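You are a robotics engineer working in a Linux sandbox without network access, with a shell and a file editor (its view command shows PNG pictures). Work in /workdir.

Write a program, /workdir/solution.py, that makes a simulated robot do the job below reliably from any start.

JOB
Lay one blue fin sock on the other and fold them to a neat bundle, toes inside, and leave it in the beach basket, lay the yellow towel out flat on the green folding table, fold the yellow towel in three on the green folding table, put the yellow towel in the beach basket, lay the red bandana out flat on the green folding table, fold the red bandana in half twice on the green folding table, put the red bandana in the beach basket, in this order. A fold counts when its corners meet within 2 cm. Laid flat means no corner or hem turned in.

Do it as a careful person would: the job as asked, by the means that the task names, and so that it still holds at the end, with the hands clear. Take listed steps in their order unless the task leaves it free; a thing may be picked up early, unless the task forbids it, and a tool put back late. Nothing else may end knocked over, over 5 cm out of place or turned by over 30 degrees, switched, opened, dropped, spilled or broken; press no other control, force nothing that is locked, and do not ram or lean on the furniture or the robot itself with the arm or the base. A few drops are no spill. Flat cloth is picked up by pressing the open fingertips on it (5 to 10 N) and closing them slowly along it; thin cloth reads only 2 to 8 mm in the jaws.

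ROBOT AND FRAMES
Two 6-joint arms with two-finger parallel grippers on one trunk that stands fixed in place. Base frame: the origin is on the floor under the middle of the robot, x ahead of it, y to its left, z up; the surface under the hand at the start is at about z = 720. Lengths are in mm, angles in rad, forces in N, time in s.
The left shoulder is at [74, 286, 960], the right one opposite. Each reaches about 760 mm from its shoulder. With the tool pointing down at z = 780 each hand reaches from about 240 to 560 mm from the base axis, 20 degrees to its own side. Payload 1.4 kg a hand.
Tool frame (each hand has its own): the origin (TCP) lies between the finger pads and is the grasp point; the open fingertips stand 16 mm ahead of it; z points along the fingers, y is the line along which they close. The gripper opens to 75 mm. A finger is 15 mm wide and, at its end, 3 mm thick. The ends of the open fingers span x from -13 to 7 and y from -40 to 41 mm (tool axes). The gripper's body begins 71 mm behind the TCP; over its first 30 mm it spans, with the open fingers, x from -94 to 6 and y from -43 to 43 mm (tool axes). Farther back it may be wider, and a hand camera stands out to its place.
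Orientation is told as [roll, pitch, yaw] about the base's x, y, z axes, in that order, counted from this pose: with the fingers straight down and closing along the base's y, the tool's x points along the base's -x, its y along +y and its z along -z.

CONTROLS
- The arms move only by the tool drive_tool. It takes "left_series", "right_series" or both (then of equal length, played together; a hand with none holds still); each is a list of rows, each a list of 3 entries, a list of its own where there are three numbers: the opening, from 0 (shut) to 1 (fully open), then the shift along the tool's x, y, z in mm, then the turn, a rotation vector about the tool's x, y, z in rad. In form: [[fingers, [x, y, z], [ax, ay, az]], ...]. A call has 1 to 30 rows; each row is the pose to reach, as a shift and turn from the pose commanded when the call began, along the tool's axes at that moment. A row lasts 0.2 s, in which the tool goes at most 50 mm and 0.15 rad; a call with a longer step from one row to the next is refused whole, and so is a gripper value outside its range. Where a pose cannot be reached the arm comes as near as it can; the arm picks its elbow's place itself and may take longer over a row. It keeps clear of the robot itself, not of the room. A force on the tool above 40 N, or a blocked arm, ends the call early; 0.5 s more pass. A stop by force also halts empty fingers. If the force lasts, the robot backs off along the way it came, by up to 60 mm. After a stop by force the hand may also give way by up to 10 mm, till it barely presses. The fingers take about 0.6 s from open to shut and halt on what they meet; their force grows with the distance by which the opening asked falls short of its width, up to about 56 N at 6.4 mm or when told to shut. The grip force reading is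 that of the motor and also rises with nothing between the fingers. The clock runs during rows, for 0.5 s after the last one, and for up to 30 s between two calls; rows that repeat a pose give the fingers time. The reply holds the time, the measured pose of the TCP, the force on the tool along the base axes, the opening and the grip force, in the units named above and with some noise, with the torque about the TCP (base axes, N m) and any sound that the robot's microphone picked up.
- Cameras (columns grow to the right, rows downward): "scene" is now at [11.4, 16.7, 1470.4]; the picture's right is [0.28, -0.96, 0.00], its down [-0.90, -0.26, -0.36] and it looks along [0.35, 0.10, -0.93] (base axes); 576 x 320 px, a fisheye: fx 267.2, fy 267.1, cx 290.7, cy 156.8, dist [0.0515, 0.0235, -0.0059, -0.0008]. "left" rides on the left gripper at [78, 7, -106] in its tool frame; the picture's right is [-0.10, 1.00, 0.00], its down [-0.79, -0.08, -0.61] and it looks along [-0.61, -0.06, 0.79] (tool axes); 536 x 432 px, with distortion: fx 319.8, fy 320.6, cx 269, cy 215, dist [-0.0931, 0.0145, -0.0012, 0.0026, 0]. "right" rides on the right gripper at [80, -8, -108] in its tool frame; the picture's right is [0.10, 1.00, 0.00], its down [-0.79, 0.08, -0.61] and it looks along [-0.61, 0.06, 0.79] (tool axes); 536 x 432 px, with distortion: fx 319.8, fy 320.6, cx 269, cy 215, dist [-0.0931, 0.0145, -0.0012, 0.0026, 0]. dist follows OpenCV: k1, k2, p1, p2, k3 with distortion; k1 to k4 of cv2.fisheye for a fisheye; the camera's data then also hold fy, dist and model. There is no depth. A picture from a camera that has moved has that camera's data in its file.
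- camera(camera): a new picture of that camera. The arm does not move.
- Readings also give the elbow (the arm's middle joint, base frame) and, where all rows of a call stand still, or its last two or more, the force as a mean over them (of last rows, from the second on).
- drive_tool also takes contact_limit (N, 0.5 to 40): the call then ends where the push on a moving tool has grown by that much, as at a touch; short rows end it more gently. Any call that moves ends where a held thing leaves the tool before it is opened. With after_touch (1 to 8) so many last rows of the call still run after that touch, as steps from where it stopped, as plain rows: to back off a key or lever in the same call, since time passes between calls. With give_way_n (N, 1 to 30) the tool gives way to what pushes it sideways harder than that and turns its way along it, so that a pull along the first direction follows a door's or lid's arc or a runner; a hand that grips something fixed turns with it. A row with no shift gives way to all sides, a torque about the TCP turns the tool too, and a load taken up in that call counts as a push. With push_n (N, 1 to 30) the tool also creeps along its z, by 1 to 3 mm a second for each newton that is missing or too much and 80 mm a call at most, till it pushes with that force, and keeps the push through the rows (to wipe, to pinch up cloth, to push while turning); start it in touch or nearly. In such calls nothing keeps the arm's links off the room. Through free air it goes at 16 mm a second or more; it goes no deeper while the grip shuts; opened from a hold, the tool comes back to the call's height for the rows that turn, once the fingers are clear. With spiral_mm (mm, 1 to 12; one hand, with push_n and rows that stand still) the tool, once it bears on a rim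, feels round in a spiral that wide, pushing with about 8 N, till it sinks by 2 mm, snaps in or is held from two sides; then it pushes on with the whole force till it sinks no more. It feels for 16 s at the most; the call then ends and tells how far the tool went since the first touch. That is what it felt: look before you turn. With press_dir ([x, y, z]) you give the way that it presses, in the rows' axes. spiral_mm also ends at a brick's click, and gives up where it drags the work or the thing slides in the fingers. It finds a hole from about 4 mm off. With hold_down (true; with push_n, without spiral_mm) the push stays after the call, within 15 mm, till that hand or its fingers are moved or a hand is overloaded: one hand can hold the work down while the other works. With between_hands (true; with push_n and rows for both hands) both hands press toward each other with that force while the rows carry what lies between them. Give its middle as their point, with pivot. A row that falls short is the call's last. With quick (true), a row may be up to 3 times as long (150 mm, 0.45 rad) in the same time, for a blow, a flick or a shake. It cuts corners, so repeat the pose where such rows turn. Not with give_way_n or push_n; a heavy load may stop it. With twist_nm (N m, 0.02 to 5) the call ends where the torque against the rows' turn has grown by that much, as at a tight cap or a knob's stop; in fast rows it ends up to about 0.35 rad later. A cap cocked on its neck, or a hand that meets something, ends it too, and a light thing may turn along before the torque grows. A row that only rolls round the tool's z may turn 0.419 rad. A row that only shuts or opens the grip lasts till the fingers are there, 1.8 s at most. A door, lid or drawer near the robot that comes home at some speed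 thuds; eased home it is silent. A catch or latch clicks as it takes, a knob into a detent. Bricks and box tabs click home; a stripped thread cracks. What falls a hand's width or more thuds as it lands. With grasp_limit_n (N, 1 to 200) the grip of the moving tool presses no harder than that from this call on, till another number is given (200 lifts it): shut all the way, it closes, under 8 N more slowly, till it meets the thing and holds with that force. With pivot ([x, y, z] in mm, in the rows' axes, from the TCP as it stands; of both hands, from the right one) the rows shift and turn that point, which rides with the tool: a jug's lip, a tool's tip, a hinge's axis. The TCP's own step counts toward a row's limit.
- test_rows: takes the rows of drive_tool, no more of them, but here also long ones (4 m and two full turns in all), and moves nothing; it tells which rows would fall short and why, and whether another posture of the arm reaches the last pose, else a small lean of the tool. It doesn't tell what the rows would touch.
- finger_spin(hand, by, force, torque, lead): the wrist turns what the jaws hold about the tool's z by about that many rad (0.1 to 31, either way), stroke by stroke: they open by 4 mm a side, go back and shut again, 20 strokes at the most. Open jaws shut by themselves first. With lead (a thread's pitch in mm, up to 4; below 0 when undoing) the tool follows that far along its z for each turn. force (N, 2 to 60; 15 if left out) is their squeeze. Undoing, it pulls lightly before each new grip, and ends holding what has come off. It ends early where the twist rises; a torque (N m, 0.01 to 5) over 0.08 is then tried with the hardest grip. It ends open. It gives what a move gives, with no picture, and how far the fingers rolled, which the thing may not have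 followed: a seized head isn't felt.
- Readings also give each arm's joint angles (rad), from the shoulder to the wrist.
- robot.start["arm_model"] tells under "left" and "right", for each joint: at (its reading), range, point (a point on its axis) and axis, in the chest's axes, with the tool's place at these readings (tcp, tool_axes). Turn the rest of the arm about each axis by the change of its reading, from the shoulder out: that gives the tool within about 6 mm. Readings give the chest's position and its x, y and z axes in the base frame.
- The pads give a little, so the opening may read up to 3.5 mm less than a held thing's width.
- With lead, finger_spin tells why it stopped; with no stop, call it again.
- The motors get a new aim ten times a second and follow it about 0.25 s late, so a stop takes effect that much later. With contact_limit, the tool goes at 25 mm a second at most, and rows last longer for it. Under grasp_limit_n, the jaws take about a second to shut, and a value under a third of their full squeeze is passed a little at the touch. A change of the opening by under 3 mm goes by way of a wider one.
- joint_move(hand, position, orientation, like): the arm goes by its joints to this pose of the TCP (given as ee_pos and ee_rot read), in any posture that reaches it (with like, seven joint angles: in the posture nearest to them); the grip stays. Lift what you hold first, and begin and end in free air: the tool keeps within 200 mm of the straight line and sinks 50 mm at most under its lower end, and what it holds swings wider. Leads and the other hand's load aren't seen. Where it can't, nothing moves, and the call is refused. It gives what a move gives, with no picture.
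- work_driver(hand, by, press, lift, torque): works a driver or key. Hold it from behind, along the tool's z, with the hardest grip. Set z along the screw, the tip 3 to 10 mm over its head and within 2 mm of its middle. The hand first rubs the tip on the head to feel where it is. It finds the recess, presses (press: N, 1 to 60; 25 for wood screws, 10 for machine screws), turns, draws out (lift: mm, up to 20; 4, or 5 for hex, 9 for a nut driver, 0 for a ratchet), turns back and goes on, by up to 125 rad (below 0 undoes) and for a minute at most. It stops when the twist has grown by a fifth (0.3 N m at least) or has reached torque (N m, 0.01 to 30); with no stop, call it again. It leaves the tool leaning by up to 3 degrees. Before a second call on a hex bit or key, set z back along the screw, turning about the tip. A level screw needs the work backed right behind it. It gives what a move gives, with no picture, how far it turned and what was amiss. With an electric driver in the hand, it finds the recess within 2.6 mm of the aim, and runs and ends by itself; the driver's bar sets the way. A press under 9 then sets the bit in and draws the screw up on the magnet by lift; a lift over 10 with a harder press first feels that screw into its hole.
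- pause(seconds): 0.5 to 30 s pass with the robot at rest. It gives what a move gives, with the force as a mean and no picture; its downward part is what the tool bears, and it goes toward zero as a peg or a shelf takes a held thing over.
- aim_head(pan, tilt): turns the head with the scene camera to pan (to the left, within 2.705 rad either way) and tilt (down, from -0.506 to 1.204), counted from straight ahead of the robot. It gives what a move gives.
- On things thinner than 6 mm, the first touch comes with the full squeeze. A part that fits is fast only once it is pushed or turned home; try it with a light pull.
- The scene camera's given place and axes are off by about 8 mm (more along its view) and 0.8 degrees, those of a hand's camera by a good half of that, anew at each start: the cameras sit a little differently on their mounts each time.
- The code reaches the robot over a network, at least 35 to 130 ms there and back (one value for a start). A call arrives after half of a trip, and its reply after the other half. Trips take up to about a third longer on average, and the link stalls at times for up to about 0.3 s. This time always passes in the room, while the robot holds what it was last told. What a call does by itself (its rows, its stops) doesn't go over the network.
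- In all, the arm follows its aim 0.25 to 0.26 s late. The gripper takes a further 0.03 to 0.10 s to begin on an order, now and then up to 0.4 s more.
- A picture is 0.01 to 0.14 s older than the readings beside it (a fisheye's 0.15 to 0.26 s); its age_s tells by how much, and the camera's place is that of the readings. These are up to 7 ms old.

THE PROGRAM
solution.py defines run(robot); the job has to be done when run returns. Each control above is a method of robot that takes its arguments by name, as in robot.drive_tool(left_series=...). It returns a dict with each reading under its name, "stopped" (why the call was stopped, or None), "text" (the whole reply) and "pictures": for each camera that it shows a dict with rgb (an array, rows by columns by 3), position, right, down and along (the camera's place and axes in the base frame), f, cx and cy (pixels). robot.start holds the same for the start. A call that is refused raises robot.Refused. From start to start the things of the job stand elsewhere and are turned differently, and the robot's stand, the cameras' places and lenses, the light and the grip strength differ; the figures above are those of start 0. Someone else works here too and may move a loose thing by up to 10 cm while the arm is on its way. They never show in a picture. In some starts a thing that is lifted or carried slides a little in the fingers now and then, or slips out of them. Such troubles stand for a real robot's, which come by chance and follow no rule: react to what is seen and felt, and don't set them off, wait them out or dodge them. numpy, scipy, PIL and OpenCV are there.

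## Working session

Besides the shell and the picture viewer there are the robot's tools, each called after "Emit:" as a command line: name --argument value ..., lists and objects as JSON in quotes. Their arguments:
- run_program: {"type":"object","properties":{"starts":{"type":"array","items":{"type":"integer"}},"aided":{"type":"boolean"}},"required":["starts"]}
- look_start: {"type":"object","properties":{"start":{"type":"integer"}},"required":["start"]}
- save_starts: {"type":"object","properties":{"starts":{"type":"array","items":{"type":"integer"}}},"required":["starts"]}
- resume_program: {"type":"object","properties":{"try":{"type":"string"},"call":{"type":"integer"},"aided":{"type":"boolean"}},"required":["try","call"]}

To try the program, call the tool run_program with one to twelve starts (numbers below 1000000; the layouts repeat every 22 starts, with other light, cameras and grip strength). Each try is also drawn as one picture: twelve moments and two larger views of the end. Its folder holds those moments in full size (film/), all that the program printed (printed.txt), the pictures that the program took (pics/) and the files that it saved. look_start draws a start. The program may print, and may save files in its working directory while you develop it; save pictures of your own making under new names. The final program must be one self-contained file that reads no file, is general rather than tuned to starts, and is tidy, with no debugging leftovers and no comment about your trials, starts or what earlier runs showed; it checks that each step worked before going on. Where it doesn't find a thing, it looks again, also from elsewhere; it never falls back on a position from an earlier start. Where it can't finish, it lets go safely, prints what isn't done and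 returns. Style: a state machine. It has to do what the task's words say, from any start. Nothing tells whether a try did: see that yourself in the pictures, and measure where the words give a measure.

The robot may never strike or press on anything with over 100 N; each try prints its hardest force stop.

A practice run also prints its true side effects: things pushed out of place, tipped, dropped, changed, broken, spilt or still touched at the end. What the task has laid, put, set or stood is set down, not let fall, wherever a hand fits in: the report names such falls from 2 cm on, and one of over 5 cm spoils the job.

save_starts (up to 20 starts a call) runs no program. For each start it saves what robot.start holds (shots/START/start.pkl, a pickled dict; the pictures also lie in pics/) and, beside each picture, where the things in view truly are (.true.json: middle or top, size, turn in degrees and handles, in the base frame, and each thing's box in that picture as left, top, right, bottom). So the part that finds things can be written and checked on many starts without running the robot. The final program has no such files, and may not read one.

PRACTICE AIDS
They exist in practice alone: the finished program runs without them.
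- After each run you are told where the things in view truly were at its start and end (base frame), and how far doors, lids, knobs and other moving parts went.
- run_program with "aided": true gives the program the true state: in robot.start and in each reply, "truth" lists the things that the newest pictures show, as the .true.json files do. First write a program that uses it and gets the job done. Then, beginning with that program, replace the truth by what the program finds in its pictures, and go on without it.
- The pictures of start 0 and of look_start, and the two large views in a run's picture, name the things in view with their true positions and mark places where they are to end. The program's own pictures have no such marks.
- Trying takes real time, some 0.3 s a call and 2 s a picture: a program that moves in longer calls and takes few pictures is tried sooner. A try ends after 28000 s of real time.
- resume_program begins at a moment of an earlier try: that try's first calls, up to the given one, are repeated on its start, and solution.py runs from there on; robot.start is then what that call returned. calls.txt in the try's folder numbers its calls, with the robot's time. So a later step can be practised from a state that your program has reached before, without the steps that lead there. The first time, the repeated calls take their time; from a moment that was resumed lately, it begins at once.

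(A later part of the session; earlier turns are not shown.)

View /workdir/tmp/b.png

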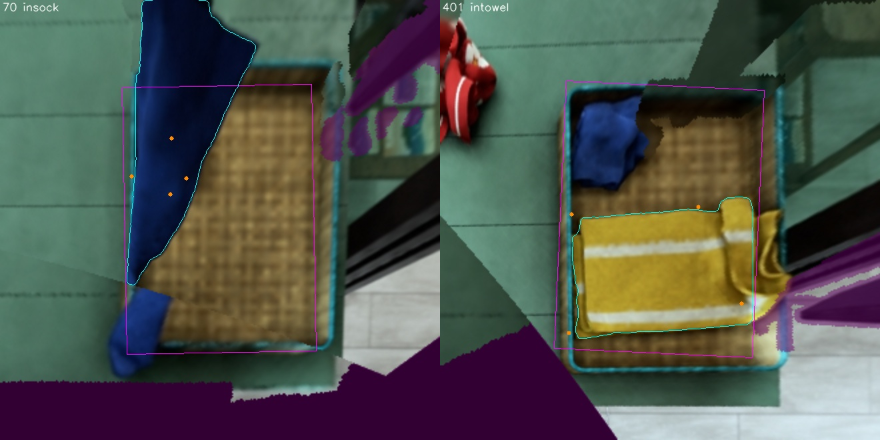

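```bash
cd /workdir && wc -l src/*.py && cat src/l_job.py
```

```text
   251 src/a_geometry.py
   251 src/b_vision.py
   254 src/c_rig.py
    98 src/d_calib.py
   248 src/e_plan.py
   406 src/f_bench.py
   179 src/g_cloth.py
    65 src/h_socks.py
   518 src/i_spread.py
   157 src/j_socks.py
   338 src/k_fold.py
    73 src/l_job.py
  2838 total
# ---------------------------------------------------------------- the job

# After so many seconds the robot gives up.
PATIENCE = 2000.0


class State:
    """A step of the job: what looks and acts, how often it may, and which step to go back to if its start is spoilt.

    A step that only eases the later ones is optional, and is passed over once its turns are used up.
    """

    def __init__(self, name, act, turns, back=None, optional=False):
        self.name, self.act, self.turns, self.back, self.optional = name, act, turns, back or name, optional


def sheet_states(sheet, folds):
    name = sheet.fabric.name
    lay_out = f"lay the {name} out flat"
    return [State(lay_out, sheet.lay_out, 80),
            *(State(f"fold the {name} {how}", functools.partial(sheet.fold, i), 50, lay_out) for i, how in enumerate(folds)),
            State(f"put the {name} in the basket", sheet.stow, 20, lay_out)]


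def job_states(bench):
    socks, towel, bandana = SockHandler(bench), TowelHandler(bench), BandanaHandler(bench)
    return [State("find the table and the basket", bench.set_up, 3),
            State("lay one sock on the other", socks.stack, 12),
            State("fold the toes in", lambda: socks.fold(0), 8),
            State("fold the cuffs over", lambda: socks.fold(1), 8),
            State("put the socks in the basket", socks.stow, 5),
            State("check the socks in the basket", socks.check_stowed, 5, "put the socks in the basket"),
            State("move the bandana aside", lambda: bandana.make_room(towel.lane), 3, optional=True),
            State("draw the towel out", towel.draw_out, 2, optional=True),
            State("make room for the towel", lambda: bandana.make_room(towel.lane), 3, optional=True),
            *sheet_states(towel, ["in three"]),
            *sheet_states(bandana, ["in half", "in half again"])]


def attempt(action):
    """Tells what an action tells, or None after a setback or a picture that makes no sense."""
    try:
        return action()
    except (Setback, ValueError, IndexError, cv2.error) as setback:
        print(f"Setback: {setback}")
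        note("SETBACK", setback if isinstance(setback, Setback) else __import__("traceback").format_exc()[-700:])  # dbg
        return None


def work_through(bench, states):
    """Runs the state machine, and returns the steps that it did not get through."""
    names, index = [state.name for state in states], 0
    while index < len(states) and states[index].turns and bench.rig.time < PATIENCE:
        state = states[index]
        state.turns -= 1
        outcome = attempt(state.act)
        if outcome != AGAIN: note("STATE", state.name, {0: "DONE", 2: "UNDONE", None: "setback"}[outcome])  # dbg
        if outcome is None:
            attempt(bench.let_go)
        elif outcome != AGAIN:
            print(f"{bench.rig.time:.0f} s, {state.name}: {'done' if outcome == DONE else 'to be done over'}")
        if outcome == DONE or state.optional and not state.turns:
            index += 1
        elif outcome == UNDONE:
            index = names.index(state.back)
    return [state.name for state in states[index:] if not state.optional]


def run(robot):
    bench = Bench(Rig(robot))
    left = work_through(bench, job_states(bench))
    attempt(bench.park)
    print("Not done: " + "; ".join(left) if left else "The job is done.")
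```

```bash
cd /workdir && cat src/f_bench.py
```

```text
# ---------------------------------------------------------------- the table and what the hands do on it

TRAVEL_HEIGHT = 150.0
PINCH_FORCE = 6.0
SLIDE_FORCE = 4.0
STROKE_FORCE = 1.5
SLIDE_STRETCH = 8.0
# Up to this x the arms may hide the basket from the head.
ARMS_SHADE = 270.0


def run_through(flags, index):
    """The first and last index of the longest run of true flags that comes near index."""
    labels, count = ndimage.label(flags)
    runs = [np.nonzero(labels == i + 1)[0] for i in range(count)]
    runs = [run for run in runs if run[0] - 30 < index < run[-1] + 30 and len(run) > 100]
    if not runs:
        raise Setback("the green table is not in view")
    return max(runs, key=len)[[0, -1]]


def find_table(chart, basket):
    """The table's top, as far as it is seen, up to the basket's outer side."""
    green = chart.mask("green")
    cloths = grown(chart.mask("blue") | chart.mask("yellow") | chart.mask("red"), 3)
    share = green.astype(float) / np.maximum((chart.seen & ~cloths | green)[abs(chart.grid[:, 0, 1]) < 400].sum(0), 60)
    xs, ys = chart.grid[0, :, 0], chart.grid[:, 0, 1]
    near, far = run_through(share[abs(ys) < 400].sum(0) > 0.3, np.searchsorted(xs, 400))
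    side = np.sign(basket.centre[1])
    covered = (green | (basket.inside(chart.grid) > -25))[:, near:far].mean(1) > 0.15
    right, left = run_through(covered & (side * ys < (side * basket.corners()[:, 1]).max()), np.searchsorted(ys, 0))
    low, high = np.array([xs[near], ys[right]]), np.array([xs[far], ys[left]])
    return Rect((low + high) / 2, 0.0, high - low)


def rim_lines(chart, least=-1.0):
    """How much each cell of a chart looks like a piece of the basket's thin rim, which is at least so teal."""
    r, g, b = cv2.GaussianBlur(chart.image, (0, 0), 1).transpose(2, 0, 1)
    teal = np.maximum((b - r) / (r + g + b + 0.3), least) * chart.seen
    ridges = np.clip(cv2.morphologyEx(teal, cv2.MORPH_TOPHAT, disc(12 / chart.step)), 0, 0.15)
    return cv2.GaussianBlur(ridges, (0, 0), 4 / chart.step) * shrunk(chart.seen, 3)


def find_basket(chart):
    """The basket's rim round its weave, on a chart drawn at the rim's height."""
    rim = rim_lines(chart)
    weave = shrunk(grown(chart.mask("tan"), 1), 1)
    parts = pieces(grown(shrunk(weave, 20 / chart.step), 20 / chart.step), 45000 / chart.step**2)
    guesses = [Rect.around(chart.grid[part]) for part in parts]
    fits = [fitted_rim(chart, rim, guess) for guess in guesses if guess.size.max() < 600]
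    strength, basket = max(fits, key=lambda fit: fit[0], default=(0.0, None))
    note("rim", [round(f[0], 3) for f in fits])  # dbg
    if strength < 0.08:
        raise Setback("the basket is not in view")
    return basket


def fitted_rim(chart, rim, guess):
    """Moves each side of a guessed rectangle onto the strongest line beside it."""
    best = (-1.0, None)
    shifts = np.arange(-20, 36, 2.0)
    for angle in guess.angle + np.radians(np.arange(-4, 4.1, 0.5)):
        axes = Rect(guess.centre, angle, guess.size).axes
        total, sides = 0.0, np.zeros((2, 2))
        for i, j in itertools.product(range(2), range(2)):
            offsets = (2 * j - 1) * (guess.size[i] / 2 + shifts)
            along = np.linspace(-0.4, 0.4, 60)[:, None] * guess.size[1 - i] * axes[1 - i]
            strength = chart.at(rim, guess.centre + offsets[:, None, None] * axes[i] + along).mean(1)
            total, sides[i, j] = total + strength.max(), offsets[strength.argmax()]
        if total > best[0]:
            best = total, Rect(guess.centre + sides.mean(1) @ axes, angle, sides[:, 1] - sides[:, 0])
    return best


def matched_rim(charts, basket):
    """The basket moved to where its rim shows on these charts, if that is clearly elsewhere."""
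    rim = np.float32(np.max([rim_lines(chart, 0.0) * ~grown(chart.mask("blue"), 2) for chart in charts], axis=0))
    chart, best = charts[0], (-1.0, basket)
    rim *= chart.grid[..., 0] > ARMS_SHADE
    reach = int(np.linalg.norm(basket.size) / 2 / chart.step) + 2
    for angle in basket.angle + np.radians(np.arange(-24, 24.1, 1.0)):
        stamp = np.zeros((2 * reach + 1,) * 2, np.float32)
        cv2.polylines(stamp, [np.int32(np.round(Rect((0, 0), angle, basket.size).corners() / chart.step + reach))], True, 1)
        _, score, _, cell = cv2.minMaxLoc(cv2.matchTemplate(rim, stamp / stamp.sum(), cv2.TM_CCORR))
        score *= 1 - 0.6 * abs(angle - basket.angle)
        if score > best[0]:
            best = score, Rect(chart.low + chart.step * (np.array(cell) + reach), angle, basket.size)
    before = cv2.dilate(rim, disc(9 / chart.step))[abs(basket.inside(chart.grid)) < chart.step / 2].mean()
    note("basket", before * 100, best[0] * 100, best[1].centre - basket.centre, best[1].angle - basket.angle)  # dbg
    return best[1] if best[0] > max(0.015, 1.12 * before) else basket


class Bench:
    """The table, the basket, and the basic handgrips."""

    RIM_HEIGHT = 40.0

    def __init__(self, rig):
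        self.rig = rig
        self.table = None
        self.basket = None

    @property
    def near(self):
        """The x from which on things lie on the table and in view."""
        return max(self.table.corners()[0][0], 200.0)

    @property
    def middle(self):
        """The y of the middle of the working space."""
        return self.midway(275.0)

    @property
    def basket_hand(self):
        return "left" if self.basket.centre[1] > 0 else "right"

    def midway(self, room):
        """The y nearest to between the arms that leaves so much room toward the table's end and the basket."""
        right, left = self.table.corners()[[0, 2], 1]
        if self.basket_hand == "right":
            right = self.basket.corners()[:, 1].max()
        else:
            left = self.basket.corners()[:, 1].min()
        return float(np.clip(0.0, right + room, left - room))

    def by_basket(self, ahead, aside):
        """The place so far from the basket's middle, ahead and away from the robot's middle."""
        return self.basket.centre + np.array([ahead, aside * SIDE[self.basket_hand]]) @ self.basket.axes

    def over_rim(self, hand, pose):
        """The pose, raised as far as is needed to keep the gripper's body off the basket's rim."""
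        if pose is None:
            raise Setback("the basket is out of reach")
        balls = pose_balls(hand, pose)[1:len(TOOL_BALLS)]
        beside = abs(self.basket.inside(balls[:, :2]))
        lows = balls[:, 2] - np.sqrt(np.maximum((balls[:, 3] + 6)**2 - beside**2, 0))
        lowest_point = lows[beside < balls[:, 3] + 6].min(initial=math.inf)
        return altered(pose, rise=max(0.0, TABLE_Z + self.RIM_HEIGHT - lowest_point))

    # -- getting about

    def travel(self, goals, clearance=TRAVEL_HEIGHT):
        """Takes empty hands to these poses, over everything that lies on the table and clear of each other."""
        starts = {hand: self.rig.pose(hand) for hand in HANDS}
        for paths in plan_travel(starts, {**starts, **goals}, clearance):
            self.rig.move(paths, speed=420.0, turn_rate=1.3, quick=True)

    def roomy(self, hand, pose):
        """Whether the arm keeps to the room over the table, or to the robot's own width."""
        reach = 560.0 if self.table is None else max(560.0, (SIDE[hand] * self.table.corners()[:, 1]).max() + 25)
        balls = pose_balls(hand, pose)
        return (SIDE[hand] * balls[:, 1] + np.minimum(balls[:, 3], 54)).max() < reach

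    def parking(self, hand, bearing):
        """The arm drawn in, and swung outward by up to this angle."""
        poses = [stance(hand, ARM_BASE[hand] + 270 * direction(angle * SIDE[hand]), 215, gap=50)
                 for angle in np.arange(bearing, 0.25, -0.1)]
        return next((pose for pose in poses if self.roomy(hand, pose)), poses[-1])

    def park(self, hands=HANDS, wide=False):
        """Swings the arms out of the head camera's view of the table's middle."""
        self.travel({hand: self.parking(hand, 1.2 if wide else 0.55) for hand in hands})
        for hand in hands:
            self.rig.anchor(hand)

    # -- looking

    def overview(self, pan=0.0, height=3.0):
        low, _, high, _ = self.table.corners(margin=30)
        return Chart(self.rig.look_from_head(pan), low, high, 2.0, height)

    def survey(self):
        """Finds the table and the basket, looking past the arms stretched ahead and then swung out."""
        self.travel({hand: stance(hand, (530, 145 * SIDE[hand]), 175, gap=50) for hand in HANDS})
        views = [self.rig.look_from_head(pan) for pan in (0.6, -0.6)]
        self.park(wide=True)
        views.append(self.rig.look_from_head())
        level, at_rim = ([Chart(view, (120, -1150), (1050, 1150), 3.0, height) for view in views]
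                         for height in (0.0, self.RIM_HEIGHT))
        for charts in (level, at_rim):
            for other in charts[1:]:
                charts[0].seen = shrunk(charts[0].seen, 8) | charts[0].seen & ~other.seen
                charts[0].complete_with(other)
        self.basket = find_basket(at_rim[0])
        self.table = find_table(level[0], self.basket)
        note("table", self.table.centre, self.table.size, "basket", self.basket.centre, self.basket.size, self.basket.angle)  # dbg
        show("survey", at_rim[0], [self.basket.corners(), self.table.corners()])  # dbg

    def track_basket(self):
        """Looks where the basket stands now, from the head and from the hand beside it, and returns these views."""
        hand, centre = self.basket_hand, self.basket.centre
        views = [self.rig.look_from_head(0.6 * SIDE[hand]), self.rig.look_from_hand(hand)]
        self.basket = matched_rim([Chart(view, centre - 375, centre + 375, 3.0, self.RIM_HEIGHT) for view in views], self.basket)
        return views

    def look_into_basket(self, colour, ahead):
        """The patches of this colour in and round the basket, as seen from above the place so far ahead of its middle."""
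        hand, centre, place = self.basket_hand, self.basket.centre, self.by_basket(ahead, 0)
        poses = (self.viewpoint(hand, place + back * unit(ARM_BASE[hand] - place), height)
                 for back in sorted(range(-100, 300, 20), key=abs) for height in (340.0, 300.0, 260.0))
        self.travel({hand: self.over_rim(hand, next((pose for pose in poses if pose is not None), None))})
        wide, chart = (Chart(view, centre - 330, centre + 330, 2.0, 18.0) for view in self.track_basket())
        chart.complete_with(wide)
        return chart.patches(colour, 2000, self.off_weave(chart) & (self.table.inside(chart.grid) > -10))

    def off_weave(self, chart):
        """The cells of a chart that show something else than the basket's weave, which may pass for yellow."""
        return chart.seen & ~(chart.mask("weave") & (self.basket.inside(chart.grid) > -50))

    def on_table(self, chart):
        """The cells of a chart that show the table's top rather than the basket or the floor."""
        rim = self.basket.corners(margin=6)
        lean = 1 + self.RIM_HEIGHT / 700
        shadow = cv2.convexHull(np.vstack([rim, rim * lean]).astype(np.float32))[:, 0]
        return (self.table.inside(chart.grid) > -8) & ~chart.polygon(shadow) & chart.seen

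    def close_look(self, hand, xy, radius=150.0, height=3.0):
        return Chart(self.rig.look_from_hand(hand), xy - radius, xy + radius, 1.0, height)

    def viewpoint(self, hand, target, height=200.0, twist=0.0):
        """A pose from which the hand's camera sees the target clear of the fingers."""
        yaw = outward(hand, target) + twist
        for tilt in np.arange(-0.25, 1.0, 0.05):
            camera = tool_axes([0, 0, 0, 0.0, tilt, 0.0, 0]) @ [75.0, 0.0, -123.0]
            back = (height + camera[2]) * math.tan(tilt + 0.36) + camera[0]
            pose = stance(hand, target - back * direction(yaw), height, yaw, tilt, JAW, max_tilt=tilt, min_tilt=tilt)
            if pose is not None:
                return pose
        return None

    def calibrate(self):
        """Matches the hands to the head camera, by the socks' outlines and light touches on the table."""
        rig = self.rig
        self.park(wide=True)
        rig.mounts["scene"] = np.zeros(6)
        scene = rig.look_from_head()
        chart = Chart(scene, *self.table.corners()[[0, 2]], 2.0, Calibration.LEVEL - TABLE_Z)
        socks = chart.patches("blue", 8000, self.on_table(chart))
        if not socks:
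            raise Setback("the socks are not in view")
        calibration = Calibration(scene, socks)
        middle = np.mean([sock.centre for sock in socks], axis=0)
        bare = chart.grid[chart.depth(grown(chart.mask("green"), 2) & self.on_table(chart)) > 60][::7]
        for hand in HANDS:
            arm = rig.arms[hand]
            shots = [(middle, 260, 0.0), (middle, 230, -0.8), (middle, 230, 0.8), (middle - [70, 0], 130, 0.0),
                     (middle + [90, 0], 150, 0.4 * SIDE[hand]), (middle, 190, -0.3 * SIDE[hand]), (middle, 330, 0.0)]
            poses = [self.viewpoint(hand, *shot) for shot in shots]
            for pose in [pose for pose in poses if pose is not None][:5]:
                self.travel({hand: pose}, clearance=130)
                calibration.add_picture(arm, rig.snapshot(hand), "blue")
            for wish, tilt in (((280, 130 * SIDE[hand]), 0.0), ((570, 130 * SIDE[hand]), 0.45)):
                spots = (stance(hand, xy, 25, tilt=tilt, max_tilt=PINCH_TILT, gap=10)
                         for xy in bare[np.argsort(dist(bare, wish))][:300])
                pose = next((pose for pose in spots if pose is not None), None)
                if pose is not None:
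                    self.travel({hand: pose})
                    if self.touch(hand, pose):
                        calibration.add_touch(arm)
            self.park([hand])
        if calibration.solve() > 3.0:
            raise Setback("the cameras do not agree on where the socks lie")
        calibration.apply(rig)

    def set_up(self):
        self.survey()
        self.calibrate()
        self.survey()
        return DONE

    def touch(self, hand, pose):
        """Lowers the fingertips until the table holds them up."""
        for height in (-5, -12, -19, -26):
            self.rig.move({hand: altered(pose, height=height)}, speed=60)
            level = self.rig.arms[hand].tip()[2]
            if level - (TABLE_Z + height) > 9:
                return True
        return False

    # -- gripping

    def clear_of_plate(self, hand, pose):
        """A pinch's pose, tilted a little if the arm would else have to roll a finger off the table to spare its plate."""
        def crowding(trial):
            return max(0.0, 9 - plate_gap(hand, self.rig.arms[hand].joints_for(pressing(hand, trial, PINCH_FORCE))))

        trials = [pose + change * np.eye(len(pose))[TILT] for change in (0.0, 0.1, -0.1, 0.2, -0.2)]
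        return min((trial for trial in trials if abs(trial[TILT]) < PINCH_TILT + 0.1), key=crowding)

    def settle(self, goals, speed=120.0, tolerance=1.5):
        """Moves to these poses and takes out the sideways error that the joints' friction leaves."""
        self.rig.move({hand: [altered(goal, rise=25), goal] for hand, goal in goals.items()}, speed)
        errors = {hand: goal[:2] - self.rig.arms[hand].tip()[:2] for hand, goal in goals.items()}
        return {hand: altered(goal, goal[:2] + np.clip(errors[hand], -8, 8) * (dist(errors[hand], 0) > tolerance))
                for hand, goal in goals.items()}

    def press(self, poses, thickness, force):
        """Presses the fingertips on the cloth under these poses; tells by how much each had to sink till the force was felt."""
        arms, sinks = self.rig.arms, dict.fromkeys(poses, 0.0)
        poses = self.settle({hand: altered(pose, height=thickness + 10) for hand, pose in poses.items()})
        poses = {hand: altered(pose, height=thickness / 2) for hand, pose in poses.items()}
        aims = {hand: pressing(hand, pose, force) for hand, pose in poses.items()}
        try:
            self.rig.move({hand: [poses[hand], aims[hand]] for hand in poses}, speed=55)
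        except Bumped:
            self.rig.move(aims, speed=25)
        for _ in range(3):
            lacks = {hand: min(force + 1 - arms[hand].force[Z], 5.0) for hand in poses if arms[hand].force[Z] < force - 1.5}
            if lacks:
                note("  lacks", lacks, level=2)  # dbg
                sinks.update({hand: sinks[hand] + lack for hand, lack in lacks.items()})
                self.rig.move({hand: altered(aims[hand], rise=-sinks[hand]) for hand in lacks}, speed=25)
        return sinks

    def slide(self, paths, thickness):
        """Presses the fingertips on the cloth and takes it along these paths, keeping it taut between two hands."""
        if len(paths) == 2:
            paths = {hand: [altered(pose, pose[:2] + stretch * unit(pose[:2] - other[:2])) for pose, other, stretch
                            in zip(path, paths[OTHER[hand]], np.linspace(0, SLIDE_STRETCH, len(path)))]
                     for hand, path in paths.items()}
        self.travel({hand: altered(path[0], height=HOVER) for hand, path in paths.items()})
        sinks = self.press({hand: path[0] for hand, path in paths.items()}, thickness, SLIDE_FORCE)
        self.rig.move({hand: [altered(pressing(hand, pose, SLIDE_FORCE), rise=-sink)
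                              for pose, sink in zip(path, np.linspace(sinks[hand], sinks[hand] / 2, len(path)))]
                       for hand, path in paths.items()}, speed=80)
        self.rig.move({hand: [path[-1], altered(path[-1], height=HOVER)] for hand, path in paths.items()}, speed=130)

    def stroke(self, hand, path, rest, thickness):
        """Strokes the cloth lightly along this path, while the other hand holds it down in the pose rest."""
        self.travel({hand: altered(path[0], height=HOVER), OTHER[hand]: altered(rest, height=HOVER)}, clearance=90)
        self.rig.move({hand: altered(path[0], rise=20), OTHER[hand]: altered(rest, height=thickness + 10)}, speed=120)
        self.rig.move({OTHER[hand]: [rest, pressing(OTHER[hand], rest, PINCH_FORCE)],
                       hand: [altered(path[0], rise=10), path[0]] + [pressing(hand, pose, STROKE_FORCE) for pose in path]}, speed=60)
        self.rig.move({hand: [altered(path[-1], height=height) for height in (25, HOVER)],
                       OTHER[hand]: [rest, altered(rest, height=HOVER)]}, speed=120)

    def pinch(self, poses, thickness, shifts, squeeze):
        """Presses the open fingertips on the cloth under these poses and closes them slowly along it."""
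        rig = self.rig
        self.press(poses, thickness, PINCH_FORCE)
        note("pinch", {h: (rig.arms[h].tip().round(), rig.arms[h].force, round(rig.pose(h)[Z] - TABLE_Z)) for h in poses}, level=2)  # dbg
        try:
            rig.play({hand: [altered(rig.pose(hand), rig.pose(hand)[:2] + (1 - share) * shifts[hand], gap=share * pose[GAP])
                             for share in (0.72, 0.45, 0.2, 0.0)] for hand, pose in poses.items()}, squeeze=squeeze)
            if squeeze < FULL_SQUEEZE:
                rig.play({hand: [rig.pose(hand)] * 4 for hand in poses}, squeeze=squeeze)
        except Setback:
            rig.play({hand: [altered(rig.pose(hand), gap=0.0)] for hand in poses})
        note("  width", {h: rig.arms[h].width for h in poses}, level=2)  # dbg

    def release(self, hands, gap=30.0):
        """Opens the hands and lifts them off."""
        opened = {hand: altered(self.rig.pose(hand), gap=min(JAW, self.rig.arms[hand].width + gap)) for hand in hands}
        self.rig.move(opened, speed=70)
        self.rig.move({hand: altered(pose, rise=45) for hand, pose in opened.items()}, speed=120)

    def smooth_out(self, ways, sweep=38.0):
        """Lets go with the inner fingers keeping still, and strokes the pinched cloth outward these ways."""
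        arms = self.rig.arms
        stroke = [{hand: altered(arms[hand].pose, gap=arms[hand].width + 22) for hand in ways}]
        for out in np.linspace(0, sweep, 5):
            places = {hand: np.maximum(pose[:2] + (pose[GAP] / 2 + out) * ways[hand], [PLATE_FRONT + 62, -math.inf])
                      for hand, pose in stroke[0].items()}
            try:
                poses = {hand: arms[hand].leaned_into_reach(altered(pose, places[hand])) for hand, pose in stroke[0].items()}
            except Setback:
                break
            if len(poses) == 2 and arms_gap(poses) < min(ARMS_APART, arms_gap(stroke[0])) - 5:
                break
            stroke.append(poses)
        first, last = ({hand: altered(pose, rise=pose[GAP] / 2 * abs(math.sin(pose[ROLL]))) for hand, pose in poses.items()}
                       for poses in (stroke[:2][-1], stroke[-1]))
        self.rig.move(first, speed=60)
        self.rig.move(last, speed=70)
        self.rig.move({hand: [altered(last[hand], rise=25), altered(first[hand], rise=45, gap=JAW)] for hand in ways}, speed=130)

    def part_arms(self):
        """Swings the arms a little away from each other if they have come close."""
        poses = {hand: self.rig.pose(hand) for hand in HANDS}
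        if arms_gap(poses) < ARMS_APART + 10:
            for hand, pose in poses.items():
                pose[:2] = ARM_BASE[hand] + turned(pose[:2] - ARM_BASE[hand], 0.15 * SIDE[hand])
                pose[Z:TILT] += 15, 0.15 * SIDE[hand]
            self.rig.move(poses, speed=100)

    def let_go(self):
        """Lays down whatever the hands hold, on the table or in the basket below them, and opens them."""
        rig, paths = self.rig, {}
        shut = [hand for hand in HANDS if rig.pose(hand)[GAP] < 1]
        for hand in shut:
            pose = rig.pose(hand)
            height = pose[Z] - TABLE_Z
            if height < 200 and self.basket.inside(pose[:2]) > -40:
                paths[hand] = [altered(pose, height=min(height, self.RIM_HEIGHT + 10))]
            elif height > 30:
                y = np.clip(pose[Y], self.middle - 200, self.middle + 200) if height > 200 else pose[Y]
                x = np.clip(pose[X] - 0.4 * height, min(pose[X], 290), 600)
                paths[hand] = [poise(hand, (pose[X], y), height, pose[YAW], lean_of(pose)),
                               poise(hand, (x, y), 20, pose[YAW], lean_of(pose) * (height < 150))]
        try:
            if any(rig.arms[hand].holds() for hand in paths):
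                rig.move(paths, speed=180)
        finally:
            self.part_arms()
            if shut:
                self.release(shut)
```

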